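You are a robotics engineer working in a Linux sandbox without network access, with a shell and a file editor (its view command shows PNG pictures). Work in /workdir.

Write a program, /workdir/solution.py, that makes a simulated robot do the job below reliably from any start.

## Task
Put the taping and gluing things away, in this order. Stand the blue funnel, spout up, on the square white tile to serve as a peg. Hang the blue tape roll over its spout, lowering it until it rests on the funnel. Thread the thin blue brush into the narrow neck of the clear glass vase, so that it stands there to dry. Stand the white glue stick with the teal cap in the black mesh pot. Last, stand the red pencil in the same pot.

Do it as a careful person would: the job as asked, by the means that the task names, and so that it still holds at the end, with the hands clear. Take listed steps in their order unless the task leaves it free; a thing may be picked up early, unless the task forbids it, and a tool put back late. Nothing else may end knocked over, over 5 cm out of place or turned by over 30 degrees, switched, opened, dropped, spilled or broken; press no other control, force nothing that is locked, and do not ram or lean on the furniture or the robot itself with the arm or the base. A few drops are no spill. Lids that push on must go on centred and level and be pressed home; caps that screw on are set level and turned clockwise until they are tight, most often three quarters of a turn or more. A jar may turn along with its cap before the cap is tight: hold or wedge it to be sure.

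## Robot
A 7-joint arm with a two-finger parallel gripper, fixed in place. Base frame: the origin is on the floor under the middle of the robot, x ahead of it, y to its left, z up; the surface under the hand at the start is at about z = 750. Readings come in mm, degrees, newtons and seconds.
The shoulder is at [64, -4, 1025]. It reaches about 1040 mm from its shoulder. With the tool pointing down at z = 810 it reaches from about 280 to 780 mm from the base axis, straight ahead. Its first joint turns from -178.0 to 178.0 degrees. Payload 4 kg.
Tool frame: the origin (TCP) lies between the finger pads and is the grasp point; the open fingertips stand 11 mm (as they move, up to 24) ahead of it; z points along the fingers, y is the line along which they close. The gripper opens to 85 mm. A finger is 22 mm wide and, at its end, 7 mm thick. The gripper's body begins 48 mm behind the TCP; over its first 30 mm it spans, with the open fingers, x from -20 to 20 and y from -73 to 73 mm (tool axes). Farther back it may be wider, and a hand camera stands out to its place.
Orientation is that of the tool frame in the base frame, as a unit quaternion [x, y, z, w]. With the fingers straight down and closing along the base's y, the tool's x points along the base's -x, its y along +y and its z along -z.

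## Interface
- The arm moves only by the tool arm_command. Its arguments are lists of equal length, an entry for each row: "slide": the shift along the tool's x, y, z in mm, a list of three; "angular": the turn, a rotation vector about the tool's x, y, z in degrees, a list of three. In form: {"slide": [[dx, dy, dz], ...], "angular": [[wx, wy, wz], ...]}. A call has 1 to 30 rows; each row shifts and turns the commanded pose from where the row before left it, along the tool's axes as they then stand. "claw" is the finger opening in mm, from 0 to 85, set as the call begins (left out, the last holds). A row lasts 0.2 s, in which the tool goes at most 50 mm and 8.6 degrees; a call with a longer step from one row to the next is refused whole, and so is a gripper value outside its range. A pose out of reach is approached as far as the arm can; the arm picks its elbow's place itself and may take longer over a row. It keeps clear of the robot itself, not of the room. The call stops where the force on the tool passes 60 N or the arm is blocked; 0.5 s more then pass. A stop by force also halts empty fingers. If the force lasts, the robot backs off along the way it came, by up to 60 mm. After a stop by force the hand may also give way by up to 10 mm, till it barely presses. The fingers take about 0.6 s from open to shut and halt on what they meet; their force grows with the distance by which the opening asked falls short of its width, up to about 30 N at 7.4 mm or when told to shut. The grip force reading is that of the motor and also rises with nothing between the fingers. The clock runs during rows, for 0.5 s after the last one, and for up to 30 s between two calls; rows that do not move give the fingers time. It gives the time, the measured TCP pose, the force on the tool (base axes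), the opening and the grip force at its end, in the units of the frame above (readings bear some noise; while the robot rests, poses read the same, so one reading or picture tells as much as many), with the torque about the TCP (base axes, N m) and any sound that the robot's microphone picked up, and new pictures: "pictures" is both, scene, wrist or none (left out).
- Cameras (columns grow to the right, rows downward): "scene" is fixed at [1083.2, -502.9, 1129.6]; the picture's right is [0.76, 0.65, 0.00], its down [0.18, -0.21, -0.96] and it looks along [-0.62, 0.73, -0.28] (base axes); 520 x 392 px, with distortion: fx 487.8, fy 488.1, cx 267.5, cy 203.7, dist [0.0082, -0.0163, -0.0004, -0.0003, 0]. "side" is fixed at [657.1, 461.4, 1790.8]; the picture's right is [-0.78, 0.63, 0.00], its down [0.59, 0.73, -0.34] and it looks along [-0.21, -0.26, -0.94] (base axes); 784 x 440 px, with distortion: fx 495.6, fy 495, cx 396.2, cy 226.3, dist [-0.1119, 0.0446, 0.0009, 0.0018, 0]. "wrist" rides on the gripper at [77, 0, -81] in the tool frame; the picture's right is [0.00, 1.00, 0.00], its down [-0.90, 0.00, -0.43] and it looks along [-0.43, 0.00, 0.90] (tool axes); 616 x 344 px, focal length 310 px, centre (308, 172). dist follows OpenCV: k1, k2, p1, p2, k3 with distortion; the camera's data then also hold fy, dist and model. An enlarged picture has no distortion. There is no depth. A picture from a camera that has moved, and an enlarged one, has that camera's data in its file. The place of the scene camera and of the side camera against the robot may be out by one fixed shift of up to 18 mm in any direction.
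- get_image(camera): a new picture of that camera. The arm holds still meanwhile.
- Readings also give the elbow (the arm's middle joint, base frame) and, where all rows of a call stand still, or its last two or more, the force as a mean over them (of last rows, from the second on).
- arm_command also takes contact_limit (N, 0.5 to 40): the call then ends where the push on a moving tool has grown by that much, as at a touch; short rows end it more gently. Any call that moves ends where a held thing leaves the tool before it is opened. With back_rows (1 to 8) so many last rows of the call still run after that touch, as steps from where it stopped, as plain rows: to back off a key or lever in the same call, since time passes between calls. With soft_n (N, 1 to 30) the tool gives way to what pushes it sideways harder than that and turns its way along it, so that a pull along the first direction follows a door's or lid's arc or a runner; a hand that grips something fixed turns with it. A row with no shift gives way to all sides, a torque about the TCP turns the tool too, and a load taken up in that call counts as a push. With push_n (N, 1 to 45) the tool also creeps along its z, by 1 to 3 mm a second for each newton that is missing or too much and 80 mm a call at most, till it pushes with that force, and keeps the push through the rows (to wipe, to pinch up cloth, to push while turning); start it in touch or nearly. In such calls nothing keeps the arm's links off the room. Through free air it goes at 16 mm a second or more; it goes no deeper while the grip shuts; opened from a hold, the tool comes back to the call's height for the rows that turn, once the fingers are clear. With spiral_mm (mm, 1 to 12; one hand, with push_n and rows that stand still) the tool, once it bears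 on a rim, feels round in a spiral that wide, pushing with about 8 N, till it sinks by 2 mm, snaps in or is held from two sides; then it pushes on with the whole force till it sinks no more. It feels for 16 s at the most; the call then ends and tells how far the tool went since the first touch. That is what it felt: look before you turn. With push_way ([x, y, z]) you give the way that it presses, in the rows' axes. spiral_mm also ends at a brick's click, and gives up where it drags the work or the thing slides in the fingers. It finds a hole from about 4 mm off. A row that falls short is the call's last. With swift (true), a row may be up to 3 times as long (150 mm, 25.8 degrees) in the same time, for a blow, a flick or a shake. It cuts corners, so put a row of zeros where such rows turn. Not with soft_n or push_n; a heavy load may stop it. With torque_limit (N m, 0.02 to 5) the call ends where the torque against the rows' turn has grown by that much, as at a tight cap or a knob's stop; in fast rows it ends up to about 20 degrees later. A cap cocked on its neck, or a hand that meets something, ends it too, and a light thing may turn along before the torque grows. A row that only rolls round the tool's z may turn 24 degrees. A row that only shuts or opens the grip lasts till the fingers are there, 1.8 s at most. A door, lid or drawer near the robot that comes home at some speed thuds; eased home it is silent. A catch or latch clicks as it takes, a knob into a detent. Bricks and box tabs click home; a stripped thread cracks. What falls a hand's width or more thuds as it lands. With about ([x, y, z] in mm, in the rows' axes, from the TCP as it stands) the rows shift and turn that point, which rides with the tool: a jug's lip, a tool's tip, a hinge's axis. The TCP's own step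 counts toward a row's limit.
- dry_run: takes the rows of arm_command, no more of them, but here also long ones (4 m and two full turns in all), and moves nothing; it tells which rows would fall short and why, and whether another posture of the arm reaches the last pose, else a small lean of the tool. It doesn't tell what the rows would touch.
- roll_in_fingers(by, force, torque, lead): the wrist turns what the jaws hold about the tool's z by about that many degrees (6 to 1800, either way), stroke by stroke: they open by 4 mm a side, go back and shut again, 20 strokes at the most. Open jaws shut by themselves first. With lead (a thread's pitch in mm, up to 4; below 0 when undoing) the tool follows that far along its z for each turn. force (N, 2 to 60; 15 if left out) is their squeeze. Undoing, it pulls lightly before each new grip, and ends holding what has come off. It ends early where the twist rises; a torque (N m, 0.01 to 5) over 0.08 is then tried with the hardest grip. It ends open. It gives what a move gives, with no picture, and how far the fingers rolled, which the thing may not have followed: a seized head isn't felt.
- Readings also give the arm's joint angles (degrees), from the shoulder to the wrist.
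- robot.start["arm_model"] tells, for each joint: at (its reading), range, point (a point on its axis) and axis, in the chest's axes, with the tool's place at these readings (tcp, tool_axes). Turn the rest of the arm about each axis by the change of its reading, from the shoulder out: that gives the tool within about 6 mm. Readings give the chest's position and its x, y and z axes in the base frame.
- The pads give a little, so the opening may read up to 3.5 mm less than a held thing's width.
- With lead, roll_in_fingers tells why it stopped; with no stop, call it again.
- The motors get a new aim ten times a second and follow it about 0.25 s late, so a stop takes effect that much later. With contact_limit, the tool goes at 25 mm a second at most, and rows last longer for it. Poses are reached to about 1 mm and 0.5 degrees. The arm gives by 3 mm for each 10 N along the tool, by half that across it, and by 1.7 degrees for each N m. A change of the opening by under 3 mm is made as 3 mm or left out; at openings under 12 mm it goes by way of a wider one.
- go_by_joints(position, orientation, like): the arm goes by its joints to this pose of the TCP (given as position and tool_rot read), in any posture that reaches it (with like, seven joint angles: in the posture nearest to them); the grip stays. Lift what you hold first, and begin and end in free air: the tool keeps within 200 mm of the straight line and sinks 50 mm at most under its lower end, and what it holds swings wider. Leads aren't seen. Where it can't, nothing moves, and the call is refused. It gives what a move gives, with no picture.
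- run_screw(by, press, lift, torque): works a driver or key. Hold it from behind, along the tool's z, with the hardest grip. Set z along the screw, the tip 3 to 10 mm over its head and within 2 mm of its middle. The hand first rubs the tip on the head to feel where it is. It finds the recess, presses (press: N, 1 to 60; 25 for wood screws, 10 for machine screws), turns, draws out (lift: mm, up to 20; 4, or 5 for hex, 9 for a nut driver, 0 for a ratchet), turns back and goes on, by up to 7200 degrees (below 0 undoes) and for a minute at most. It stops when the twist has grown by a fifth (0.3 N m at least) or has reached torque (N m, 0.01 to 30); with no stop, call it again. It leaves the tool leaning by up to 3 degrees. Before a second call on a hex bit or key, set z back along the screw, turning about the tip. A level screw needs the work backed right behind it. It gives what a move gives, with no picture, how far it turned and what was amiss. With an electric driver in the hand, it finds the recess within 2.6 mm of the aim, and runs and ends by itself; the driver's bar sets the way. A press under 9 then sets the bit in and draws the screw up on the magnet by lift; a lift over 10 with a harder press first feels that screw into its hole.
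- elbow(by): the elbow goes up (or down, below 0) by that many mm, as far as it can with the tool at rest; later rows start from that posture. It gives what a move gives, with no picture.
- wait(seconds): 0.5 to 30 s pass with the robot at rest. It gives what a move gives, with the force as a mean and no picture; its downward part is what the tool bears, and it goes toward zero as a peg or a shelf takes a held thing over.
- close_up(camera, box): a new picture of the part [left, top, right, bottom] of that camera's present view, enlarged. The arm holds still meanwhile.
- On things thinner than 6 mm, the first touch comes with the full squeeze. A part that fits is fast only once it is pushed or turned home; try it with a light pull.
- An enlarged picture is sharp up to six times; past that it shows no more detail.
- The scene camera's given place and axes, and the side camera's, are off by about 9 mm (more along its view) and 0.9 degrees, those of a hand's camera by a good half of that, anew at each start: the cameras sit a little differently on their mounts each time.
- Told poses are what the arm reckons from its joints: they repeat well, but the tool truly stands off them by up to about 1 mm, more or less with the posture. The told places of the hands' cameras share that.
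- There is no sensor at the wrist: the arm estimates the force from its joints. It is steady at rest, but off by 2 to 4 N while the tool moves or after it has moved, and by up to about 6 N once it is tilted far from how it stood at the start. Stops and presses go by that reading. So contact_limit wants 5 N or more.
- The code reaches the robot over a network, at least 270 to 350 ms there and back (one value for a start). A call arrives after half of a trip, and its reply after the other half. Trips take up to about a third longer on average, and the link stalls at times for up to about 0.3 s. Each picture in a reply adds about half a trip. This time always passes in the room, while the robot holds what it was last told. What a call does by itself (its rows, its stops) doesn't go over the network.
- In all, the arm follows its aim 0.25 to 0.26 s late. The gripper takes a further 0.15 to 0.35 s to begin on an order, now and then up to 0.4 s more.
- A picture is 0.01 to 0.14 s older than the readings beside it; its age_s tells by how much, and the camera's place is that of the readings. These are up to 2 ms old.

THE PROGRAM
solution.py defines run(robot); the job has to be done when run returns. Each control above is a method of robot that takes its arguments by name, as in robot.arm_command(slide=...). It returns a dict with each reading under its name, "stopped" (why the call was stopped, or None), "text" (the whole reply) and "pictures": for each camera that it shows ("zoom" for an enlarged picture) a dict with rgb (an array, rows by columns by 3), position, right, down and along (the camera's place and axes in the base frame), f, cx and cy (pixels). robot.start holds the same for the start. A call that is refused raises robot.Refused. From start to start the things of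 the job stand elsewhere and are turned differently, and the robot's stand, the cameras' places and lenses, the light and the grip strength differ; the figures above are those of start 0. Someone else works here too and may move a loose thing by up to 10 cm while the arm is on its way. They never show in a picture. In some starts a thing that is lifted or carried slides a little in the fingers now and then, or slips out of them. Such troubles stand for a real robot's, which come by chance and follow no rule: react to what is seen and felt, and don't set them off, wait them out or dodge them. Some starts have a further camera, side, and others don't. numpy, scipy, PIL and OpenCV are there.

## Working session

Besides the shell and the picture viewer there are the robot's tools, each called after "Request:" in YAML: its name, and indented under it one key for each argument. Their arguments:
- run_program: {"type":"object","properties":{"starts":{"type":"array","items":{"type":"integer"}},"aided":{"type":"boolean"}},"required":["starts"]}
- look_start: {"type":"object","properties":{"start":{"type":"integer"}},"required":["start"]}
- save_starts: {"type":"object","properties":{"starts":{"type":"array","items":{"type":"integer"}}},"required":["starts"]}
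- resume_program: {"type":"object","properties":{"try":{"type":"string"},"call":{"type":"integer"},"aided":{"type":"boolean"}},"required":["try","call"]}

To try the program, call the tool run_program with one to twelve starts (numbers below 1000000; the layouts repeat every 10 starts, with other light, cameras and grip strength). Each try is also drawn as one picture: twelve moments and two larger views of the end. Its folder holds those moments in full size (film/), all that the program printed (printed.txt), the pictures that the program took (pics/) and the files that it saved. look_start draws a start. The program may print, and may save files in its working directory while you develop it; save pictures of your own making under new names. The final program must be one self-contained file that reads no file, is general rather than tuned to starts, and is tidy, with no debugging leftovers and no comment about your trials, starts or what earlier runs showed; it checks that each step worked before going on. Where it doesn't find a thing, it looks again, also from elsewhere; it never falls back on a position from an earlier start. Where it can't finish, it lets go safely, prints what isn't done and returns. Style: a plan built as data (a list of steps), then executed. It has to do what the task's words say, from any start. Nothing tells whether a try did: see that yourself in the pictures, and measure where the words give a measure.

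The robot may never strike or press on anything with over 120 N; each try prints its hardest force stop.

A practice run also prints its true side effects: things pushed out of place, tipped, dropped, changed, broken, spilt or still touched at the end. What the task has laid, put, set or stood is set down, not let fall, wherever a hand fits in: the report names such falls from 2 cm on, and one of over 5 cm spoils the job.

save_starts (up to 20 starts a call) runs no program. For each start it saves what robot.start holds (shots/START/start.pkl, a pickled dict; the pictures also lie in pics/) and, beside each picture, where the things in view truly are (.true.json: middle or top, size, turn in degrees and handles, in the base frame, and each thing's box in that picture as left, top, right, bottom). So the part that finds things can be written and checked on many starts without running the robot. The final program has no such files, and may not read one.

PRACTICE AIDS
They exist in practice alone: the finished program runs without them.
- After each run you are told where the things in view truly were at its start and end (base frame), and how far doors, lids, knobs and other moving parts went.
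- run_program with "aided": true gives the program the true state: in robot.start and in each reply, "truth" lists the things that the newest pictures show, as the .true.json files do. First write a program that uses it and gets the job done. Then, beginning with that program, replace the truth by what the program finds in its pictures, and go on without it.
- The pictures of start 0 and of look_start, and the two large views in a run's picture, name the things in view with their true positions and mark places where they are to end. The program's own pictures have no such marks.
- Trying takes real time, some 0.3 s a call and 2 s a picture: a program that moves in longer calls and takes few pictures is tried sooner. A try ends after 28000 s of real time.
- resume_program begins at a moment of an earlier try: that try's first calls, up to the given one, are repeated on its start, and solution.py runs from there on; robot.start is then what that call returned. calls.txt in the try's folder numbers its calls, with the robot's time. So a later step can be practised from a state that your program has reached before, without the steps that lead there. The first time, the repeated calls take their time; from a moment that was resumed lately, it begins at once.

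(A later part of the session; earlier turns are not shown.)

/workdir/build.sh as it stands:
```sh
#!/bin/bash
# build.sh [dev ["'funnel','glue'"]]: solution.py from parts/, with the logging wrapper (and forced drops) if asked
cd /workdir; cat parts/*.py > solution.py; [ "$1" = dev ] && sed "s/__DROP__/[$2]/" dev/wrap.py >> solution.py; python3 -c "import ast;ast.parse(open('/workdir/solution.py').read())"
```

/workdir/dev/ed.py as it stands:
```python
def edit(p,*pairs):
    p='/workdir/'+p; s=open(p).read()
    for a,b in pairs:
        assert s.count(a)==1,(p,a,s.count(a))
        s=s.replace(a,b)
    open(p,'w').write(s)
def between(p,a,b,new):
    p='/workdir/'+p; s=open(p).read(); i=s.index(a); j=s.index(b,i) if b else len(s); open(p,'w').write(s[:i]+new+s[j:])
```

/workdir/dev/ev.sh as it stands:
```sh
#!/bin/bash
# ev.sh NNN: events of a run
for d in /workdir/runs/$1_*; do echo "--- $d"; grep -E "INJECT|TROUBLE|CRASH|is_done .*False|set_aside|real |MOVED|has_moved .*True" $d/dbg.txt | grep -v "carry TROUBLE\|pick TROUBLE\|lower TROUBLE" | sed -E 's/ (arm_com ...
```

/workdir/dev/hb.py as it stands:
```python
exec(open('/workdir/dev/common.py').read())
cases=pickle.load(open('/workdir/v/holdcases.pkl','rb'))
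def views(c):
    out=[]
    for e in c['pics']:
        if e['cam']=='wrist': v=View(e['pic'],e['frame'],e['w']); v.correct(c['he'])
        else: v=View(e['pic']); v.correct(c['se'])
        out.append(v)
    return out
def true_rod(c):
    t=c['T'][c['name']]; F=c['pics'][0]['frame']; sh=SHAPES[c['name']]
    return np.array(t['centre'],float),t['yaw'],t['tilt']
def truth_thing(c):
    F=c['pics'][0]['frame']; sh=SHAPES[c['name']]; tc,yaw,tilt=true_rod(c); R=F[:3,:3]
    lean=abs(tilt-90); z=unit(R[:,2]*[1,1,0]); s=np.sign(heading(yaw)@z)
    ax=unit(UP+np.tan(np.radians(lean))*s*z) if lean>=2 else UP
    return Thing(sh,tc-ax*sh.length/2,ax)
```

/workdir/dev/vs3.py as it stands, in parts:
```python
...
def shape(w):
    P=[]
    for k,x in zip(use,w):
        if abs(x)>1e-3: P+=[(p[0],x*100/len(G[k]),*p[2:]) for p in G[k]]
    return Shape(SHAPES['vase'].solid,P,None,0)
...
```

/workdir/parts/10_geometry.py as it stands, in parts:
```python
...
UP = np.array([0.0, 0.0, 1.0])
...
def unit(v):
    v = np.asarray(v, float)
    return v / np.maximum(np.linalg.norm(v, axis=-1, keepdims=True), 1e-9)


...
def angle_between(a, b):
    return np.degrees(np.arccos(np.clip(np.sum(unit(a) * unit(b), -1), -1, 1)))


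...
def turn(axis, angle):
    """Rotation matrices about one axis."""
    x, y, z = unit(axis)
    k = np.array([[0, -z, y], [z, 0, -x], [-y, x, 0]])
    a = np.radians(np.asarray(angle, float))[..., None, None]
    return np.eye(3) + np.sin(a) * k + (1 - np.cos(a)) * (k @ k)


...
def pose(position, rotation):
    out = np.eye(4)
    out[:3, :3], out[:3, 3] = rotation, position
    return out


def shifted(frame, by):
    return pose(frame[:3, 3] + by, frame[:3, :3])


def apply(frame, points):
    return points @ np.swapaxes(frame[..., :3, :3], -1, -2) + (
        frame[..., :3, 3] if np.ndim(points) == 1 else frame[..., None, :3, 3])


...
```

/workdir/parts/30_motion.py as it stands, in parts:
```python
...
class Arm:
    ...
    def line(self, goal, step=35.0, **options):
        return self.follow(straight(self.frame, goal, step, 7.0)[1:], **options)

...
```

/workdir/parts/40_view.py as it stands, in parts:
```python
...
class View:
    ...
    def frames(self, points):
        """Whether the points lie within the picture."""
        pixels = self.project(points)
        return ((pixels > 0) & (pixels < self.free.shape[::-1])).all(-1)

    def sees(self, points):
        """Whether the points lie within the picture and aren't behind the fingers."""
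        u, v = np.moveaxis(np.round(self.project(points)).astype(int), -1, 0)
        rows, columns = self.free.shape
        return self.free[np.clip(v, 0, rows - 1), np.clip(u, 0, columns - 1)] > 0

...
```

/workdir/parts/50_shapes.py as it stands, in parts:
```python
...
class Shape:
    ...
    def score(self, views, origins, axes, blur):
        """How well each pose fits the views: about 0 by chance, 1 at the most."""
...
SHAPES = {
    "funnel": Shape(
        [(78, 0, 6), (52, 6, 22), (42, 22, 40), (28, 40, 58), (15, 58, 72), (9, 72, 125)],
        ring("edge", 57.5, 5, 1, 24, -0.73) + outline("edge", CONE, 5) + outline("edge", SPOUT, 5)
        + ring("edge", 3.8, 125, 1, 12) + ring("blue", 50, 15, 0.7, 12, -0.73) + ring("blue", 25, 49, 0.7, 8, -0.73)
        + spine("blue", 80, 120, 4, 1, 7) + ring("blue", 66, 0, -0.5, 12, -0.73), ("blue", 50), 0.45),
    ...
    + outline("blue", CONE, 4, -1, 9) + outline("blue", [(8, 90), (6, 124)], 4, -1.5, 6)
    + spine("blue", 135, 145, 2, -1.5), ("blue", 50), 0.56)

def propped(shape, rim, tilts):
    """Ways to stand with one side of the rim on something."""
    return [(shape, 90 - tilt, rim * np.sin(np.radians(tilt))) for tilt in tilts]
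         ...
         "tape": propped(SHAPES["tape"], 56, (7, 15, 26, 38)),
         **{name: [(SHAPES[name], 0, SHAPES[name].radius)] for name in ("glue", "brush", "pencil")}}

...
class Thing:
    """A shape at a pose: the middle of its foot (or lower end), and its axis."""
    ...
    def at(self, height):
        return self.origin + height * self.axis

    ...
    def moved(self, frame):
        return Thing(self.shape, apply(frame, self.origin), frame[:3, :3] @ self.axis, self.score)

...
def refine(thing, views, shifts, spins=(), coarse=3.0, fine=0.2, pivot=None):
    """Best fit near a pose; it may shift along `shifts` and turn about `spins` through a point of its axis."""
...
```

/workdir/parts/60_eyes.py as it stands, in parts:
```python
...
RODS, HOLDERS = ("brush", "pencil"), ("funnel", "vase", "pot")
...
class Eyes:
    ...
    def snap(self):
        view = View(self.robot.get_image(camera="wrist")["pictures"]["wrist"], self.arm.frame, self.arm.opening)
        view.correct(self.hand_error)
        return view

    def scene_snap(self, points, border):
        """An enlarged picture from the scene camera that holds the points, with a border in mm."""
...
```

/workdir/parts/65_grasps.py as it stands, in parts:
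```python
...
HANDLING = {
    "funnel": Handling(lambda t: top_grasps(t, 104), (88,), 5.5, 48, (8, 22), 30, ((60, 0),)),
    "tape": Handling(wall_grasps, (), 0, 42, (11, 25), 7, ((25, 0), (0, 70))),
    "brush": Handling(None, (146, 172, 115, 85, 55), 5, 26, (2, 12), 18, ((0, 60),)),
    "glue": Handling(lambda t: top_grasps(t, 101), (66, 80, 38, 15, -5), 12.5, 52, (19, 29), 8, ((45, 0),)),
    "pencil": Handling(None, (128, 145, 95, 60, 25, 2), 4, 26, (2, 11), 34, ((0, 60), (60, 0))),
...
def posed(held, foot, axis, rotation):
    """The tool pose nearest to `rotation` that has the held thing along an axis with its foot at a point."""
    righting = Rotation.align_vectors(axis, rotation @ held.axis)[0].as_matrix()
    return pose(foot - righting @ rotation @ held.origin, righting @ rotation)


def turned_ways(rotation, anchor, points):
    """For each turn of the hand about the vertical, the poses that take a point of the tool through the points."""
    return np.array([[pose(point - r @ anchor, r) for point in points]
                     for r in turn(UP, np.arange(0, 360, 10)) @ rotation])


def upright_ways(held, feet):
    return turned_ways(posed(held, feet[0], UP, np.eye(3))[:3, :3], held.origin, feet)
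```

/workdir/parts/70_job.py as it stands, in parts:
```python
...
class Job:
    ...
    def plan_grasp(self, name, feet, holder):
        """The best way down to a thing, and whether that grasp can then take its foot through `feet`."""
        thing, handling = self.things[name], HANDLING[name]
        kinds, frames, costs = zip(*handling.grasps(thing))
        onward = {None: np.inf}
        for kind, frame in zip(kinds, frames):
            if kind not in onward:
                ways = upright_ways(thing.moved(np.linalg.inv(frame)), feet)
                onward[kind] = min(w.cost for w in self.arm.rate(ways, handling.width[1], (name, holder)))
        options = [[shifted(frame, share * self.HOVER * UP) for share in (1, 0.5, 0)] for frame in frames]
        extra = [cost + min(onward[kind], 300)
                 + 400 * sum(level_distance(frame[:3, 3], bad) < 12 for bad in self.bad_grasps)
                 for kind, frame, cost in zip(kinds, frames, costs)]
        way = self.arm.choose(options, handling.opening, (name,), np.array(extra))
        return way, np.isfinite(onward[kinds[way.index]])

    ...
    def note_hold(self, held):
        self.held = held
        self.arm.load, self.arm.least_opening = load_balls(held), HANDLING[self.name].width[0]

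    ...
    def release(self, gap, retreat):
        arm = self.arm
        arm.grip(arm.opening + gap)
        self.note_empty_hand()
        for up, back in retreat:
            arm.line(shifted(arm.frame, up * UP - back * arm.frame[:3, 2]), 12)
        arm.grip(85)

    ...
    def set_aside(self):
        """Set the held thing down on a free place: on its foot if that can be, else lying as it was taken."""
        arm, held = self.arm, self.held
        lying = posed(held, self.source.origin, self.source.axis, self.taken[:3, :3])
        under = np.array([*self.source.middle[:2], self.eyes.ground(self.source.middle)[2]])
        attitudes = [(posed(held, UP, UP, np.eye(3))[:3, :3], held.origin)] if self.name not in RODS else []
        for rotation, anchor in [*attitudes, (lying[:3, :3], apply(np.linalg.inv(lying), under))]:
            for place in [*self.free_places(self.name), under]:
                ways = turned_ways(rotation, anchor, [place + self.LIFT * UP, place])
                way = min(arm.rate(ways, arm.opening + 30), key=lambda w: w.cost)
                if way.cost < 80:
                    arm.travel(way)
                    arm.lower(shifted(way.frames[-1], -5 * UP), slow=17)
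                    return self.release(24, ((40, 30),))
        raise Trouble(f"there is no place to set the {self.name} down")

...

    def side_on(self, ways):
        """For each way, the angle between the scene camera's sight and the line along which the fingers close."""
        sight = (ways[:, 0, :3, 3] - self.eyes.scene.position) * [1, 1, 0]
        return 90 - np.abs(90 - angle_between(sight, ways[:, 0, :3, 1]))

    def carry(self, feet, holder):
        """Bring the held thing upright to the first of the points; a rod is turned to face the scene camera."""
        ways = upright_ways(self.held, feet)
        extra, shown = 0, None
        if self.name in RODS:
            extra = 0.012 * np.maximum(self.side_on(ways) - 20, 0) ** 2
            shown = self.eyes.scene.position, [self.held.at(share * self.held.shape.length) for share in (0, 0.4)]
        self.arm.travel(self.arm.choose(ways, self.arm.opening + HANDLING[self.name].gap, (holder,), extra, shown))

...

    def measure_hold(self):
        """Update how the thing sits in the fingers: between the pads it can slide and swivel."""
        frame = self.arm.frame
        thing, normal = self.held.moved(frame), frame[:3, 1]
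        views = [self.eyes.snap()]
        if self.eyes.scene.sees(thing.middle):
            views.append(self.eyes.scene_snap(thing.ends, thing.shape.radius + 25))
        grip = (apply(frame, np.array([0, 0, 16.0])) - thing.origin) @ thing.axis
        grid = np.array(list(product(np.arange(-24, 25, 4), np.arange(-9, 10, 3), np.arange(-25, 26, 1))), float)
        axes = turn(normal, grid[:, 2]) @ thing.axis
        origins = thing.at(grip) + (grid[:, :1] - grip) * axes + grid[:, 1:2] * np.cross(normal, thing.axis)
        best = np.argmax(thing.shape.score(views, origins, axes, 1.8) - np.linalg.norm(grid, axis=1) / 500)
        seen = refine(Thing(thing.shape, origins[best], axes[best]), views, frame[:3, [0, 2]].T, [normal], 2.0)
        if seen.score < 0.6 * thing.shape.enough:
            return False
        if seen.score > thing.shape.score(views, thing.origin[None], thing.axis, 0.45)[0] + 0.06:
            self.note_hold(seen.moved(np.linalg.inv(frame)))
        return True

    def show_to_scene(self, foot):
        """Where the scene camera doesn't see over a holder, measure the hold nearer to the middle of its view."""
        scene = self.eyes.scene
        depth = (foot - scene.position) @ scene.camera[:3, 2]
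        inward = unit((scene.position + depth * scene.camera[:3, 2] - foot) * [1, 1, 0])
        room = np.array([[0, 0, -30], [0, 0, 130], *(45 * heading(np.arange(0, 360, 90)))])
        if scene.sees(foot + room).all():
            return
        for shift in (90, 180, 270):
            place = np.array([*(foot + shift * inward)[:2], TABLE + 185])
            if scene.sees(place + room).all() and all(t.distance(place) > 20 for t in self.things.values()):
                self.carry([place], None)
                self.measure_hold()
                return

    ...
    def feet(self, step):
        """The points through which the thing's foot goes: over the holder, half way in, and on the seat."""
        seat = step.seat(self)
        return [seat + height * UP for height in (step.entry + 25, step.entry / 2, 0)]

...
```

```bash
cd /workdir && python3 - <<'EOF'
exec(open('dev/ed.py').read())
edit('parts/50_shapes.py',('''         **{name: [(SHAPES[name], 0, SHAPES[name].radius)] for name in ("glue", "brush", "pencil")}}''',
'''         "glue": [(SHAPES["glue"], 0, 12.5)],
         "brush": [(SHAPES["brush"], 1, 2.3)],
         "pencil": [(SHAPES["pencil"], 0, 4)]}'''),
('''("blue", 50), 0.56)

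def propped''','''("blue", 50), 0.56)


def propped'''))
between('parts/70_job.py','    def measure_hold(self):','    def show_to_scene','''    def measure_hold(self):
        """Update how the thing sits in the fingers: between the pads it can slide and swivel.

        A shift across its axis is only partly believed, since an error of the scene camera looks the same.
        """
        frame = self.arm.frame
        thing, normal = self.held.moved(frame), frame[:3, 1]
        views = [self.eyes.snap()]
        if self.eyes.scene.sees(thing.middle):
            views.append(self.eyes.scene_snap(thing.ends, thing.shape.radius + 25))
        grip = (apply(frame, np.array([0, 0, 16.0])) - thing.origin) @ thing.axis
        grid = np.array(list(product(np.arange(-24, 25, 4), np.arange(-9, 10, 3), np.arange(-25, 26, 1))), float)
        axes = turn(normal, grid[:, 2]) @ thing.axis
        origins = thing.at(grip) + (grid[:, :1] - grip) * axes + grid[:, 1:2] * np.cross(normal, thing.axis)
        best = np.argmax(thing.shape.score(views, origins, axes, 1.8) - np.linalg.norm(grid, axis=1) / 500)
        seen = refine(Thing(thing.shape, origins[best], axes[best]), views, frame[:3, [0, 2]].T, [normal], 2.0)
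        if seen.score < 0.6 * thing.shape.enough:
            return False
        if seen.score > thing.shape.score(views, thing.origin[None], thing.axis, 0.45)[0] + 0.06:
            across, facing = np.cross(normal, seen.axis), np.cos(np.radians(self.side_on(frame)))
            seen.origin -= across * ((seen.origin - thing.at(grip)) @ across) / (1 + facing ** 2)
            self.note_hold(seen.moved(np.linalg.inv(frame)))
        return True

''')
edit('parts/70_job.py',('''    def side_on(self, ways):
        """For each way, the angle between the scene camera's sight and the line along which the fingers close."""
        sight = (ways[:, 0, :3, 3] - self.eyes.scene.position) * [1, 1, 0]
        return 90 - np.abs(90 - angle_between(sight, ways[:, 0, :3, 1]))
''','''    def side_on(self, frames):
        """The angle between the scene camera's sight and the line along which the fingers close."""
        sight = (frames[..., :3, 3] - self.eyes.scene.position) * [1, 1, 0]
        return 90 - np.abs(90 - angle_between(sight, frames[..., :3, 1]))
'''),('self.side_on(ways) - 20','self.side_on(ways[:, 0]) - 20'))
EOF
cat > dev/hb2.py <<'EOF'
exec(open('/workdir/dev/hb.py').read())
class A: pass
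E=[]
for c in cases:
    if c['name'] not in RODS: continue
    V=views(c); F=c['pics'][0]['frame']; sh=SHAPES[c['name']]; R=F[:3,:3]
    t=truth_thing(c); prior=Thing(sh,*c['prior'])
    def tilt(h):
        g=(np.array([0,0,16.])-h.origin)@h.axis; s=np.sign(h.axis[0])
        ax=turn([0,1,0],1.0*s)@h.axis; return Thing(sh,h.at(g)-g*ax,ax)
    first=abs(c['prior'][0][1])<1e-9
    if c['name']=='brush':
        t=tilt(t.moved(np.linalg.inv(F))).moved(F)
        if not any(o is not c and o['run']==c['run'] and o['name']=='brush' and 0<c['idx'][0]-o['idx'][0]<5 for o in cases): prior=tilt(prior)
        else: continue
    j=Job.__new__(Job); j.arm=A(); j.arm.frame=F; j.eyes=A(); j.eyes.snap=lambda:V[0]; j.eyes.scene=V[-1]; j.eyes.scene_snap=lambda *a:V[-1]; j.held=prior; j.name=c['name']
    j.measure_hold()
    e=lambda h:((h.moved(F).origin-t.origin)@unit(R[:,2]*[1,1,0]))
    E.append([e(prior),e(Thing(sh,*c['now'])),e(j.held)])
    print(c['run'],c['name'][:3],c['idx'][-1],'phi%3.0f'%j.side_on(F),np.round(E[-1],1),'dz %.1f'%(j.held.moved(F).origin-t.origin)[2])
E=np.array(E); print(np.sqrt((E**2).mean(0)),np.abs(E).max(0),np.median(np.abs(E),0))
EOF
python3 dev/hb2.py
```

```text
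013_start2 bru 39 phi 23 [0.1 0.1 0.1] dz 0.8
013_start2 pen 55 phi  8 [-0.2 -0.2 -0.2] dz 0.7
013_start4 bru 39 phi 18 [2.7 1.  2.4] dz 0.1
013_start4 pen 73 phi 43 [-1.3  4.4  3.9] dz -2.7
013_start5 bru 38 phi 44 [-1.3 -1.6 -1.3] dz -1.8
013_start5 pen 54 phi 36 [-0.3 -0.3 -0.3] dz -3.0
013_start6 bru 38 phi 16 [ 0.4 -0.1  0.4] dz -4.4
013_start6 pen 61 phi 42 [-0.2 -0.2 -0.2] dz -1.2
013_start7 bru 42 phi 28 [0.9 1.2 0.9] dz -0.7
013_start7 pen 58 phi 17 [1.1 1.1 1.1] dz -1.6
013_start8 bru 38 phi 36 [-0.7 -0.1 -0.7] dz -2.7
013_start8 pen 154 phi 19 [-0.4 -0.4 -0.4] dz -0.3
014_start0 bru 53 phi 24 [-0.7 -1.4 -0.7] dz 0.2
014_start0 pen 75 phi  1 [0.6 0.6 0.6] dz 1.7
014_start1 bru 56 phi 39 [ 8.2 -2.6 -1.4] dz -2.1
014_start1 pen 83 phi 14 [-0.3  0.  -0.7] dz -1.5
014_start3 bru 54 phi 36 [0.9 1.  0.9] dz -0.5
014_start3 pen 76 phi 19 [-1.4 -0.1 -1. ] dz -2.0
014_start9 bru 49 phi 26 [ 0.7 -2.   0.7] dz 1.3
014_start9 pen 65 phi 19 [-0.5 -0.5 -0.5] dz 0.8
015_start12 bru 89 phi 20 [-0.7 -3.4 -4.5] dz -1.8
015_start14 bru 227 phi 43 [11.1  1.7  8.8] dz 1.2
015_start17 bru 59 phi 21 [11.8 -6.  -3.7] dz -2.2
015_start17 pen 80 phi 24 [0.1 0.1 0.1] dz 1.5
016_start11 bru 139 phi  2 [-3.9 -6.6 -6.3] dz -4.2
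016_start11 pen 191 phi  2 [0.9 0.9 0.9] dz -1.9
016_start13 bru 82 phi 23 [-0.2 -1.3 -0.3] dz -1.9
016_start13 pen 105 phi 29 [ 0.1 -1.1 -0.2] dz -1.7
016_start16 bru 60 phi 33 [1.2 3.9 2.1] dz -3.3
017_start5 bru 37 phi 45 [0.3 0.5 0.3] dz -2.6
017_start5 pen 61 phi 37 [-0.7 -0.7 -0.7] dz -3.2
018_start10 bru 42 phi 32 [0.5 0.  0.5] dz -1.8
018_start10 pen 74 phi  4 [-0.4 -0.4 -0.4] dz -1.8
018_start14 bru 50 phi 42 [-1.   1.5 -0.4] dz -2.7
018_start14 pen 162 phi 23 [0.1 0.1 0.1] dz 0.2
018_start19 bru 61 phi 25 [0.2 0.5 0.2] dz 0.2
018_start19 pen 90 phi  9 [-0.1  1.3  0.3] dz -1.4
019_start14 bru 39 phi 42 [-0.4  2.   1.1] dz -3.2
019_start14 pen 57 phi 23 [0.2 0.2 0.2] dz 1.3
019_start16 bru 52 phi 57 [-8.8  5.6 -0. ] dz -10.6
019_start16 bru 67 phi 33 [1.1 4.3 3. ] dz -4.5
019_start16 pen 82 phi  8 [-1.1  3.8  0.7] dz -4.1
019_start19 bru 38 phi 15 [0.2 0.9 0.1] dz -1.7
[3.23 2.3  2.16] [11.82  6.64  8.84] [0.66 0.95 0.66]
```

```bash
cd /workdir && python3 - <<'EOF'
exec(open('dev/ed.py').read())
edit('parts/70_job.py',('''            across, facing = np.cross(normal, seen.axis), np.cos(np.radians(self.side_on(frame)))
            seen.origin -= across * ((seen.origin - thing.at(grip)) @ across) / (1 + facing ** 2)
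''','''            across, doubt = np.cross(normal, seen.axis), 2 / np.cos(np.radians(min(self.side_on(frame), 65)))
            seen.origin -= across * np.clip((seen.origin - thing.at(grip)) @ across, -doubt, doubt)
'''),('''A shift across its axis is only partly believed, since an error of the scene camera looks the same.''',
'''A small shift across its axis isn't believed, since an error of the scene camera looks the same.'''))
# retreat is part of the rated way
edit('parts/65_grasps.py',('''def turned_ways(rotation, anchor, points):
    """For each turn of the hand about the vertical, the poses that take a point of the tool through the points."""
    return np.array([[pose(point - r @ anchor, r) for point in points]
                     for r in turn(UP, np.arange(0, 360, 10)) @ rotation])


def upright_ways(held, feet):
    return turned_ways(posed(held, feet[0], UP, np.eye(3))[:3, :3], held.origin, feet)
''','''def withdrawing(frames, retreat):
    """The poses, followed by those through which the hand then withdraws."""
    frames = list(frames)
    for up, back in retreat:
        frames.append(shifted(frames[-1], up * UP - back * frames[-1][:3, 2]))
    return frames


def turned_ways(rotation, anchor, points, retreat):
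    """For each turn of the hand about the vertical, the poses that take a point of the tool through the points."""
    return np.array([withdrawing([pose(point - r @ anchor, r) for point in points], retreat)
                     for r in turn(UP, np.arange(0, 360, 10)) @ rotation])


def upright_ways(held, feet, retreat):
    return turned_ways(posed(held, feet[0], UP, np.eye(3))[:3, :3], held.origin, feet, retreat)
'''))
edit('parts/70_job.py',
('upright_ways(thing.moved(np.linalg.inv(frame)), feet)','upright_ways(thing.moved(np.linalg.inv(frame)), feet, handling.retreat)'),
('''        for up, back in retreat:
            arm.line(shifted(arm.frame, up * UP - back * arm.frame[:3, 2]), 12)
''','''        for frame in withdrawing([arm.frame], retreat)[1:]:
            arm.line(frame, 12)
'''),
('''        arm, held = self.arm, self.held
        lying''','''        arm, held, retreat = self.arm, self.held, ((40, 30),)
        lying'''),
('[place + self.LIFT * UP, place])\n                way','[place + self.LIFT * UP, place], retreat)\n                way'),
('shifted(way.frames[-1], -5 * UP)','shifted(way.frames[1], -5 * UP)'),
('self.release(24, ((40, 30),))','self.release(24, retreat)'),
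('''        ways = upright_ways(self.held, feet)
        extra, shown = 0, None
''','''        handling, extra, shown = HANDLING[self.name], 0, None
        ways = upright_ways(self.held, feet, handling.retreat)
'''),
('self.arm.opening + HANDLING[self.name].gap, (holder,)','self.arm.opening + handling.gap, (holder,)'))
EOF
python3 dev/hb2.py | tail -1; cat dev/plan.py; cat dev/rand.py; grep -n "MOVED" runs/019_start19/dbg.txt | head -20 | cut -c1-200
```

```text
[3.23 2.3  1.9 ] [11.82  6.64  6.63] [0.66 0.95 0.68]
# offline feasibility of grasps for the 10 layouts, and for fallen things
exec(open('/workdir/dev/common.py').read())
import json
def world(s):
    st=pickle.load(open(f'/workdir/shots/{s}/start.pkl','rb'))
    class R: start=st
    j=Job(R); L,T=load([f for f in LOGS if f.endswith(f'start{s}/log.pkl')][0])
    for n,t in T.items():
        c=foot(n,t)
        if n=='tile': j.eyes.tile=Tile(np.array([*c[:2],758.]),45,1)
        elif n in RODS: a=heading(t['yaw']); j.things[n]=Thing(SHAPES[n],c-a*SHAPES[n].length/2,a)
        else: j.things[n]=Thing(SHAPES[n],c)
    j.eyes.homes={n:j.eyes.ground(t.middle) for n,t in j.things.items()}
    return j
if __name__=='__main__':
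  for s in range(10):
    j=world(s); out=[]
    for st in PLAN:
        t0=time.time()
        try:
            w,ok=j.plan_grasp(st.name,j.feet(st),st.holder); out.append('%s %s c%.0f%s %.1fs'%(st.name,HANDLING[st.name].grasps(j.things[st.name])[w.index][0],w.cost,'' if ok else ' NO',time.time()-t0))
        except Trouble as e: out.append(st.name+' FAIL')
        j.things[st.name]=Thing(SHAPES[st.name],st.seat(j))
    print(s,' | '.join(out))
# feasibility on made-up layouts like the given ones
__name__='x'; exec(open('/workdir/dev/plan.py').read())
import copy
W=[world(s) for s in range(10)]
def pts(t): return np.array([t.at(h) for h in np.linspace(0,t.shape.length,12)]) if not t.upright else t.origin[None]+3*UP
def gap(a,b): return (np.linalg.norm((pts(a)[:,None]-pts(b))[...,:2],axis=-1).min()-min(a.shape.radius,58)-min(b.shape.radius,58))
N=list(SHAPES)
if len(sys.argv)<2:
  for n in N: P=np.array([w.things[n].middle for w in W]); print(n,'r',np.round(np.sort(np.hypot(P[:,0],P[:,1]))),'mingap',np.round(np.sort([min(gap(w.things[n],w.things[m]) for m in N if m!=n) for w in W]))[:4])
  sys.exit()
rng=np.random.default_rng(int(sys.argv[1])); cnt={}
for k in range(int(sys.argv[2])):
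    j=world(k%10)
    for n in N:
        t=j.things[n]
        for _ in range(200):
            c=t.middle+[*rng.uniform(-70,70,2),0]; a=heading(rng.uniform(0,360)) if n in RODS else UP
            u=Thing(t.shape,c-a*t.shape.length/2,a)
            if np.hypot(*c[:2])<860 and min(gap(u,j.things[m]) for m in N if m!=n)>20 and j.eyes.tile.margin(pts(u)).max()<-t.shape.radius: j.things[n]=u; break
    for st in PLAN:
        t=j.things[st.name]; msg=None
        try:
            w,ok=j.plan_grasp(st.name,j.feet(st),st.holder)
            if not ok or w.cost>120: msg='ok=%s c%.0f'%(ok,w.cost)
        except Trouble as e: msg='FAIL'
        if msg: print(k,st.name,msg,'at',t.middle[:2].round(),'yaw %.0f'%azimuth(t.axis),'seat',st.seat(j)[:2].round(),'gap %.0f'%min(gap(t,j.things[m]) for m in N if m!=st.name),flush=True)
        j.things[st.name]=Thing(SHAPES[st.name],st.seat(j))
80:[111 236s]    MOVED funnel [292.0, 465.0, 820.0] -> [276.0, 472.0, 820.0] tilt 0 arm_command tcp [622.2, 314.8, 901.3]
81:[111 236s]    MOVED tape [282.0, 464.0, 805.0] -> [267.0, 471.0, 805.0] tilt 1 arm_command tcp [622.2, 314.8, 901.3]
102:[134 273s]    MOVED pencil [602.0, 21.0, 754.0] -> [598.0, -99.0, 741.0] tilt 24 arm_command tcp [725.1, 51.9, 979.1]
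105:[135 275s]    MOVED pencil [598.0, -99.0, 741.0] -> [276.0, -315.0, 4.0] tilt 180 arm_command tcp [724.6, 51.4, 979.2]
151:[183 368s]    MOVED glue [499.0, 183.0, 802.0] -> [499.0, 183.0, 798.0] tilt 0 arm_command tcp [553.0, 147.1, 953.4]
```

```bash
cd /workdir && sed -n 70,82p runs/019_start19/dbg.txt | cut -c1-230; python3 dev/plan.py; timeout 500 python3 dev/rand.py 3 20
```

```text
[97 204s] has_moved brush -> False 
[98 207s] grip 0 -> 9.0 z 777.8 f [-0.1, -1.2, 0.8]
[99 208s] pick brush vase -> True held o[-153.2    0.    -8.9] ax[97.8 -0.  20.7] s0.68 mid[811.2 154.2 815. ] tilt 90.0 w9.0 TRUE [811.0, 154.0, 815.0] yaw -74.0 tilt 1 pic35
[103 218s] carry vase -> None F[ 673.6  285.  1080.8] z[ 85. -49.  21.] q[  52.   57.    1.   82.  104.   93. -140.]
[104 218s] seen_shift o[694.3 273.4 750. ] ax(0,tilt 0.0) s0.37 60 -> o[693.7 273.6 750.2] ax(0,tilt 0.0) s0.33 shift [-0.6  0.2  0.2] pic36
[104 218s] still_there vase -> True 
[106 218s] measure_hold  -> True held o[-156.1    0.    -6. ] ax[98.1 -0.  19.6] s0.76 mid[ 695.6  272.3 1039.5] tilt 0.9 w9.0 TRUE [694.0, 273.0, 1041.0] yaw 62.0 tilt 90 pic38
[109 232s]    STOP arm_command stopped in row 17: the force on the tool changed by as much as was asked; the commanded pose now lies on the row's line, as far along as the tool got [674.4, 285.7, 913.7] [-3.3, -0.7, 2.8] 9.0
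[109 232s] lower F[672.9 285.8 905.7] z[ 85. -49.  20.] -> 8.1 force [-3.3, -0.7, 2.8]
[110 234s] grip 27.0 -> 27.7 z 913.7 f [-3.0, -1.0, 1.7]
[111 236s]    MOVED funnel [292.0, 465.0, 820.0] -> [276.0, 472.0, 820.0] tilt 0 arm_command tcp [622.2, 314.8, 901.3]
[111 236s]    MOVED tape [282.0, 464.0, 805.0] -> [267.0, 471.0, 805.0] tilt 1 arm_command tcp [622.2, 314.8, 901.3]
[112 237s] grip 85 -> 85.0 z 901.1 f [-2.7, -2.4, 0.1]
0 funnel 0 c3 0.4s | tape -90 c14 0.2s | brush (180, 8) c16 0.8s | glue -15 c8 0.3s | pencil (0, 0) c9 1.0s
1 funnel -15 c7 0.3s | tape 90 c13 0.2s | brush (0, 0) c9 0.8s | glue 24 c11 0.2s | pencil (0, 0) c5 1.1s
2 funnel -15 c10 0.3s | tape 90 c17 0.2s | brush (180, -6) c18 0.7s | glue -15 c12 0.3s | pencil (0, 0) c10 1.0s
3 funnel 12 c6 0.3s | tape 90 c15 0.2s | brush (0, -6) c20 0.7s | glue -15 c8 0.3s | pencil (0, 0) c9 1.0s
4 funnel 0 c6 0.4s | tape -90 c20 0.2s | brush (0, 8) c13 0.9s | glue 0 c9 0.4s | pencil (180, 0) c30 1.0s
5 funnel 0 c5 0.4s | tape 90 c17 0.1s | brush (0, -6) c19 0.9s | glue -15 c7 0.3s | pencil (0, 0) c13 1.1s
6 funnel 0 c5 0.4s | tape 90 c16 0.2s | brush (0, 30) c21 0.9s | glue 0 c4 0.4s | pencil (180, 0) c19 1.0s
7 funnel 0 c6 0.4s | tape -90 c22 0.2s | brush (0, 8) c13 0.8s | glue 12 c15 0.4s | pencil (0, 18) c21 1.1s
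8 funnel 0 c3 0.4s | tape -90 c13 0.2s | brush (0, 0) c19 0.7s | glue 0 c5 0.3s | pencil (0, 0) c15 1.1s
9 funnel 0 c4 0.4s | tape -90 c13 0.2s | brush (180, -6) c45 0.7s | glue -15 c8 0.3s | pencil (0, 0) c6 1.2s
17 pencil ok=False c306 at [ 521. -105.] yaw 20 seat [ 594. -144.] gap 33
```

```bash
cd /workdir && ./build.sh && awk 'length>120{print FILENAME": "FNR": "length}' solution.py; python3 -m pyflakes solution.py 2>&1 | head; ./build.sh dev
```

```text
python3.13: No module named pyflakes
```

Request:
run_program:
  starts: [26,29,20,21,22,23]
  aided: true

```text
start 26: the program ran to its end; ended at 447 s after 228 calls; force stops 0; side effects: none; picture: runs/020_start26/film.png
truly, at the start (base frame, mm): funnel middle [366.0, 609.0, 812.0], turned 61.0 degrees; ceramic tile top [212.0, 467.0, 758.0], turned -45.0 degrees; masking tape middle [392.0, 357.0, 762.0], turned 39.0 degrees; glue brush middle [661.0, 265.0, 755.0], turned 122.0 degrees; bud vase middle [557.0, 232.0, 825.0], turned 90.0 degrees; glue stick middle [324.0, 177.0, 798.0], turned 6.0 degrees; pen pot middle [651.0, -65.0, 799.0], turned -77.0 degrees; pencil middle [484.0, 53.0, 754.0], turned 146.0 degrees
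truly, at the end (base frame, mm): funnel middle [221.0, 475.0, 820.0], turned 31.0 degrees; ceramic tile top [212.0, 467.0, 758.0], turned -45.0 degrees; masking tape middle [213.0, 470.0, 805.0], turned 47.0 degrees; glue brush middle [556.0, 233.0, 875.0], turned 38.0 degrees; bud vase middle [557.0, 232.0, 825.0], turned 90.0 degrees; glue stick middle [651.0, -65.0, 802.0], turned -93.0 degrees; pen pot middle [651.0, -65.0, 799.0], turned -77.0 degrees; pencil middle [633.0, -39.0, 840.0], turned 107.0 degrees; petal tray middle [849.0, -212.0, 759.0], turned -45.0 degrees
truly, parts that move: lighter trigger slides from 0 (shut) to 8 (open) mm: -0 at the start, -0 to -0 on the way, -0 at the end
Trouble while trying to thread the brush into the vase: the fingers missed the brush.
Done: stand the funnel on the tile.
Done: hang the tape over the funnel.
Done: thread the brush into the vase.
Done: stand the glue stick in the pot.
Done: stand the pencil in the pot.

start 29: the program ran to its end; ended at 417 s after 208 calls; force stops 0; side effects: none; picture: runs/020_start29/film.png
truly, at the start (base frame, mm): funnel middle [452.0, 577.0, 812.0], turned 46.0 degrees; ceramic tile top [283.0, 467.0, 758.0], turned -45.0 degrees; masking tape middle [364.0, 267.0, 762.0], turned 23.0 degrees; glue brush middle [812.0, 154.0, 755.0], turned -74.0 degrees; bud vase middle [694.0, 275.0, 825.0], turned -153.0 degrees; glue stick middle [627.0, 130.0, 798.0], turned 26.0 degrees; pen pot middle [800.0, -7.0, 799.0], turned 52.0 degrees; pencil middle [602.0, 21.0, 754.0], turned 118.0 degrees; ceramic tile middle [283.0, 467.0, 754.0], turned -45.0 degrees
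truly, at the end (base frame, mm): funnel middle [286.0, 478.0, 820.0], turned 76.0 degrees; ceramic tile top [283.0, 467.0, 758.0], turned -45.0 degrees; masking tape middle [283.0, 468.0, 803.0], turned 15.0 degrees; glue brush middle [694.0, 274.0, 875.0], turned -43.0 degrees; bud vase middle [694.0, 275.0, 825.0], turned -153.0 degrees; glue stick middle [799.0, -7.0, 802.0], turned -48.0 degrees; pen pot middle [800.0, -7.0, 799.0], turned 52.0 degrees; pencil middle [775.0, -26.0, 840.0], turned -150.0 degrees; small ball iron middle [849.0, 256.0, 763.0], turned -40.0 degrees; silk petal middle [815.0, 342.0, 759.0], its own corners [[789.0, 344.0, 757.0], [812.0, 314.0, 757.0], [839.0, 351.0, 761.0], [813.0, 365.0, 757.0]], 100% lying open; silk petal middle [810.0, 343.0, 756.0], its own corners [[784.0, 346.0, 756.0], [812.0, 314.0, 756.0], [839.0, 344.0, 757.0], [813.0, 370.0, 756.0]], 100% lying open; silk petal middle [864.0, 332.0, 757.0], its own corners [[840.0, 327.0, 758.0], [855.0, 307.0, 757.0], [889.0, 331.0, 757.0], [855.0, 363.0, 760.0]], 100% lying open; lighter trigger middle [1051.0, -26.0, 760.0], slid to -0.0 (shut 0.0, open 8.0); silk petal middle [840.0, 352.0, 756.0], its own corners [[816.0, 351.0, 756.0], [838.0, 326.0, 756.0], [861.0, 348.0, 757.0], [847.0, 382.0, 757.0]], 100% lying open; petal tray middle [919.0, -212.0, 759.0], turned -45.0 degrees; long lighter middle [1035.0, -22.0, 760.0], turned -45.0 degrees
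truly, parts that move: lighter trigger slides from 0 (shut) to 8 (open) mm: -0 at the start, -0 to -0 on the way, -0 at the end
Done: stand the funnel on the tile.
Done: hang the tape over the funnel.
Done: thread the brush into the vase.
Done: stand the glue stick in the pot.
Done: stand the pencil in the pot.

start 20: the program ran to its end; ended at 418 s after 210 calls; force stops 0; side effects: none; picture: runs/020_start20/film.png
truly, at the start (base frame, mm): funnel middle [381.0, 562.0, 812.0], turned -136.0 degrees; ceramic tile top [283.0, 396.0, 758.0], turned -45.0 degrees; masking tape middle [385.0, 191.0, 762.0], turned 20.0 degrees; glue brush middle [786.0, 9.0, 755.0], turned -105.0 degrees; bud vase middle [589.0, 200.0, 825.0], turned 64.0 degrees; glue stick middle [444.0, 103.0, 798.0], turned -77.0 degrees; pen pot middle [749.0, -190.0, 799.0], turned 47.0 degrees; pencil middle [590.0, 34.0, 754.0], turned 6.0 degrees; brooch plate middle [617.0, 285.0, 751.0], turned -45.0 degrees; dish of fabric glue middle [557.0, 345.0, 756.0], turned -45.0 degrees
truly, at the end (base frame, mm): funnel middle [274.0, 400.0, 820.0], turned 154.0 degrees; ceramic tile top [283.0, 396.0, 758.0], turned -45.0 degrees; masking tape middle [283.0, 396.0, 805.0], turned 53.0 degrees; glue brush middle [588.0, 200.0, 875.0], turned -48.0 degrees; bud vase middle [589.0, 200.0, 825.0], turned 64.0 degrees; glue stick middle [748.0, -191.0, 802.0], turned -47.0 degrees; pen pot middle [749.0, -190.0, 799.0], turned 47.0 degrees; pencil middle [740.0, -159.0, 840.0], turned 91.0 degrees; petal tray middle [919.0, -283.0, 759.0], turned -45.0 degrees; small ball iron middle [849.0, 185.0, 763.0], turned -40.0 degrees; long lighter middle [1035.0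, -93.0, 760.0], turned -45.0 degrees
truly, parts that move: lighter trigger slides from 0 (shut) to 8 (open) mm: -0 at the start, -0 to -0 on the way, -0 at the end
Done: stand the funnel on the tile.
Done: hang the tape over the funnel.
Done: thread the brush into the vase.
Done: stand the glue stick in the pot.
Done: stand the pencil in the pot.

start 21: the program ran to its end; ended at 593 s after 343 calls; force stops 0; side effects: none; picture: runs/020_start21/film.png
truly, at the start (base frame, mm): funnel middle [365.0, 644.0, 812.0], turned -49.0 degrees; ceramic tile top [247.0, 502.0, 758.0], turned -45.0 degrees; masking tape middle [375.0, 307.0, 762.0], turned -176.0 degrees; glue brush middle [704.0, 51.0, 755.0], turned 56.0 degrees; bud vase middle [536.0, 334.0, 825.0], turned 31.0 degrees; glue stick middle [527.0, 135.0, 798.0], turned -136.0 degrees; pen pot middle [841.0, 2.0, 799.0], turned -41.0 degrees; pencil middle [655.0, 161.0, 754.0], turned 169.0 degrees
truly, at the end (base frame, mm): funnel middle [250.0, 493.0, 820.0], turned -79.0 degrees; ceramic tile top [247.0, 502.0, 758.0], turned -45.0 degrees; masking tape middle [248.0, 502.0, 803.0], turned -139.0 degrees; glue brush middle [536.0, 333.0, 874.0], turned -7.0 degrees; bud vase middle [536.0, 334.0, 825.0], turned 31.0 degrees; glue stick middle [840.0, 2.0, 802.0], turned 174.0 degrees; pen pot middle [841.0, 2.0, 799.0], turned -41.0 degrees; pencil middle [810.0, -3.0, 840.0], turned -175.0 degrees; petal tray middle [884.0, -176.0, 759.0], turned -45.0 degrees; long lighter middle [999.0, 13.0, 760.0], turned -45.0 degrees; lighter trigger middle [1016.0, 9.0, 760.0], slid to -0.0 (shut 0.0, open 8.0)
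truly, parts that move: lighter trigger slides from 0 (shut) to 8 (open) mm: -0 at the start, -0 to -0 on the way, -0 at the end
Done: stand the funnel on the tile.
Done: hang the tape over the funnel.
Done: thread the brush into the vase.
Done: stand the glue stick in the pot.
Done: stand the pencil in the pot.

start 22: the program ran to its end; ended at 426 s after 213 calls; force stops 0; side effects: none; picture: runs/020_start22/film.png
truly, at the start (base frame, mm): funnel middle [366.0, 671.0, 812.0], turned 170.0 degrees; ceramic tile top [247.0, 502.0, 758.0], turned -45.0 degrees; masking tape middle [416.0, 409.0, 762.0], turned -47.0 degrees; glue brush middle [694.0, 295.0, 755.0], turned -37.0 degrees; bud vase middle [497.0, 320.0, 825.0], turned -165.0 degrees; glue stick middle [532.0, 175.0, 798.0], turned 141.0 degrees; pen pot middle [737.0, -96.0, 799.0], turned 45.0 degrees; pencil middle [752.0, 43.0, 754.0], turned 107.0 degrees
truly, at the end (base frame, mm): funnel middle [242.0, 501.0, 820.0], turned -151.0 degrees; ceramic tile top [247.0, 502.0, 758.0], turned -45.0 degrees; masking tape middle [250.0, 506.0, 805.0], turned -44.0 degrees; glue brush middle [496.0, 320.0, 875.0], turned 79.0 degrees; bud vase middle [497.0, 320.0, 825.0], turned -165.0 degrees; glue stick middle [739.0, -98.0, 802.0], turned 151.0 degrees; pen pot middle [737.0, -96.0, 799.0], turned 45.0 degrees; pencil middle [708.0, -85.0, 840.0], turned 151.0 degrees; petal tray middle [884.0, -177.0, 759.0], turned -45.0 degrees; long lighter middle [999.0, 13.0, 760.0], turned -45.0 degrees
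truly, parts that move: lighter trigger slides from 0 (shut) to 8 (open) mm: -0 at the start, -0 to -0 on the way, -0 at the end
Done: stand the funnel on the tile.
Done: hang the tape over the funnel.
Done: thread the brush into the vase.
Done: stand the glue stick in the pot.
Done: stand the pencil in the pot.

start 23: the program ran to its end; ended at 410 s after 206 calls; force stops 0; side effects: none; picture: runs/020_start23/film.png
truly, at the start (base frame, mm): funnel middle [542.0, 523.0, 812.0], turned 148.0 degrees; ceramic tile top [318.0, 431.0, 758.0], turned -45.0 degrees; masking tape middle [443.0, 256.0, 762.0], turned -43.0 degrees; glue brush middle [746.0, 217.0, 755.0], turned -48.0 degrees; bud vase middle [546.0, 192.0, 825.0], turned -144.0 degrees; glue stick middle [500.0, 371.0, 798.0], turned -3.0 degrees; pen pot middle [736.0, -141.0, 799.0], turned -134.0 degrees; pencil middle [625.0, 82.0, 754.0], turned 6.0 degrees
truly, at the end (base frame, mm): funnel middle [309.0, 427.0, 820.0], turned -157.0 degrees; ceramic tile top [318.0, 431.0, 758.0], turned -45.0 degrees; masking tape middle [319.0, 431.0, 805.0], turned -23.0 degrees; glue brush middle [545.0, 192.0, 875.0], turned 80.0 degrees; bud vase middle [546.0, 192.0, 825.0], turned -144.0 degrees; glue stick middle [735.0, -141.0, 802.0], turned -94.0 degrees; pen pot middle [736.0, -141.0, 799.0], turned -134.0 degrees; pencil middle [722.0, -113.0, 840.0], turned 115.0 degrees; petal tray middle [955.0, -247.0, 759.0], turned -45.0 degrees
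truly, parts that move: lighter trigger slides from 0 (shut) to 8 (open) mm: -0 at the start, -0 to -0 on the way, -0 at the end
Done: stand the funnel on the tile.
Done: hang the tape over the funnel.
Done: thread the brush into the vase.
Done: stand the glue stick in the pot.
Done: stand the pencil in the pot.
```

```bash
cd /workdir && dev/ev.sh 020; grep -n -B14 -A3 "missed" runs/020_start26/dbg.txt | cut -c1-220 | head -40; grep -c REFUSED runs/020_*/dbg.txt; grep SLID runs/020_*/dbg.txt | cut -c1-170
```

```text
--- /workdir/runs/020_start20
[35 86s]    MOVED funnel [381.0, 562.0, 812.0] -> [338.0, 615.0, 812.0] tilt 0
[37 88s] has_moved funnel -> True 
[210 418s] real 492 s cpu 54
--- /workdir/runs/020_start21
[203 308s]    MOVED tape [375.0, 307.0, 762.0] -> [378.0, 306.0, 763.0] tilt 0
[343 592s] real 633 s cpu 57
--- /workdir/runs/020_start22
[213 425s] real 511 s cpu 53
--- /workdir/runs/020_start23
[206 410s] real 498 s cpu 54
--- /workdir/runs/020_start26
[68 144s]    MOVED tape [392.0, 357.0, 762.0] -> [393.0, 360.0, 763.0] tilt 0
[104 208s]    MOVED brush [661.0, 265.0, 755.0] -> [664.0, 267.0, 756.0] tilt 17
[104 208s] put TROUBLE the fingers missed the brush
[105 210s]    MOVED brush [664.0, 267.0, 756.0] -> [658.0, 263.0, 755.0] tilt 50
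[112 224s] is_done  -> False brush TRUE [658.0, 263.0, 755.0] yaw 121.0 tilt 54 pic37
[228 446s] real 530 s cpu 60
--- /workdir/runs/020_start29
[208 417s] real 488 s cpu 51
60-[84 171s] is_done  -> True tape TRUE [213.0, 470.0, 805.0] yaw 47.0 tilt 0 pic31
61-[84 171s] == brush
62-[87 179s] search vase -> o[558.7 232.6 750. ] ax(0,tilt 0.0) s0.34 [558.7 232.6 825. ] TRUE [557.0, 232.0, 825.0] yaw 90.0 tilt 0 pic32
63-[91 184s] search brush -> o[720.8 170.5 752.3] ax(122,tilt 89.0) s0.76 [662.  266.4 754.3] TRUE [661.0, 265.0, 755.0] yaw 122.0 tilt 0 pic33
64-[91 184s] plan_grasp brush vase -> . Way#23 F[638.6 308.  849.4] z[ -0. -16. -99.] q[32. 63.  0. 39.  8. 83. 89.] c12 True
65-[95 193s] grip 26 -> 25.9 z 848.7 f [0.3, -1.5, -0.3]
66-[96 193s] search brush -> o[722.3 166.4 752.3] ax(121,tilt 89.0) s0.73 [663.8 262.5 754.3] TRUE [661.0, 265.0, 755.0] yaw 122.0 tilt 0 pic34
67-[96 193s] has_moved brush -> False 
68-[101 204s]    STOP arm_command stopped in row 13: the force on the tool changed by as much as was asked; the commanded pose now lies on the row's line, as far along as the tool got [641.9, 304.5, 776.8] [-0.2, 0.2, 0.
69-[101 204s] lower F[640.6 304.2 769.4] z[ -0. -16. -99.] -> 7.5 force [-0.2, 0.2, 0.6]
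70-[103 205s] search brush -> o[722.9 166.9 752.3] ax(122,tilt 89.0) s0.58 [663.5 262.4 754.3] TRUE [661.0, 265.0, 755.0] yaw 122.0 tilt 0 pic35
71-[103 205s] has_moved brush -> False 
72-[104 208s]    MOVED brush [661.0, 265.0, 755.0] -> [664.0, 267.0, 756.0] tilt 17 arm_command tcp [642.8, 305.3, 782.9]
73-[104 208s] grip 0 -> 0.0 z 782.9 f [1.3, 0.4, 5.5]
74:[104 208s] pick TROUBLE the fingers missed the brush
75:[104 208s] put TROUBLE the fingers missed the brush
76-[105 210s]    MOVED brush [664.0, 267.0, 756.0] -> [658.0, 263.0, 755.0] tilt 50 arm_command tcp [642.7, 305.3, 783.2]
77-[105 210s] grip 14.0 -> 14.1 z 783.2 f [0.8, 0.0, -0.1]
78-[107 215s] grip 85 -> 84.7 z 944.9 f [-0.1, 0.1, -0.9]
runs/020_start20/dbg.txt:0
runs/020_start21/dbg.txt:50
runs/020_start22/dbg.txt:1
runs/020_start23/dbg.txt:0
runs/020_start26/dbg.txt:0
runs/020_start29/dbg.txt:1
runs/020_start20/dbg.txt:[48 108s]    SLID funnel [ 8.2 -6.5 42.7] -> [ 7.9 -7.2 45.9] arm_command w 17.1
runs/020_start20/dbg.txt:[184 358s]    SLID pencil [-48.7  -0.1  21. ] -> [-47.9  -4.4  17.7] arm_command w 40.7
runs/020_start21/dbg.txt:[314 535s]    SLID pencil [-49.8   1.   21. ] -> [-49.8  -1.5  19.3] arm_command w 40.7
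runs/020_start22/dbg.txt:[183 366s]    SLID pencil [-50.2   0.3  20.6] -> [-50.1  -3.3  20.2] arm_command w 41.3
runs/020_start26/dbg.txt:[203 396s]    SLID pencil [-49.1  -0.1  21.5] -> [-48.8  -3.   24.4] arm_command w 40.7
runs/020_start29/dbg.txt:[180 361s]    SLID pencil [-50.2  -0.3  21.2] -> [-50.   -1.5  17.6] arm_command w 40.8
```

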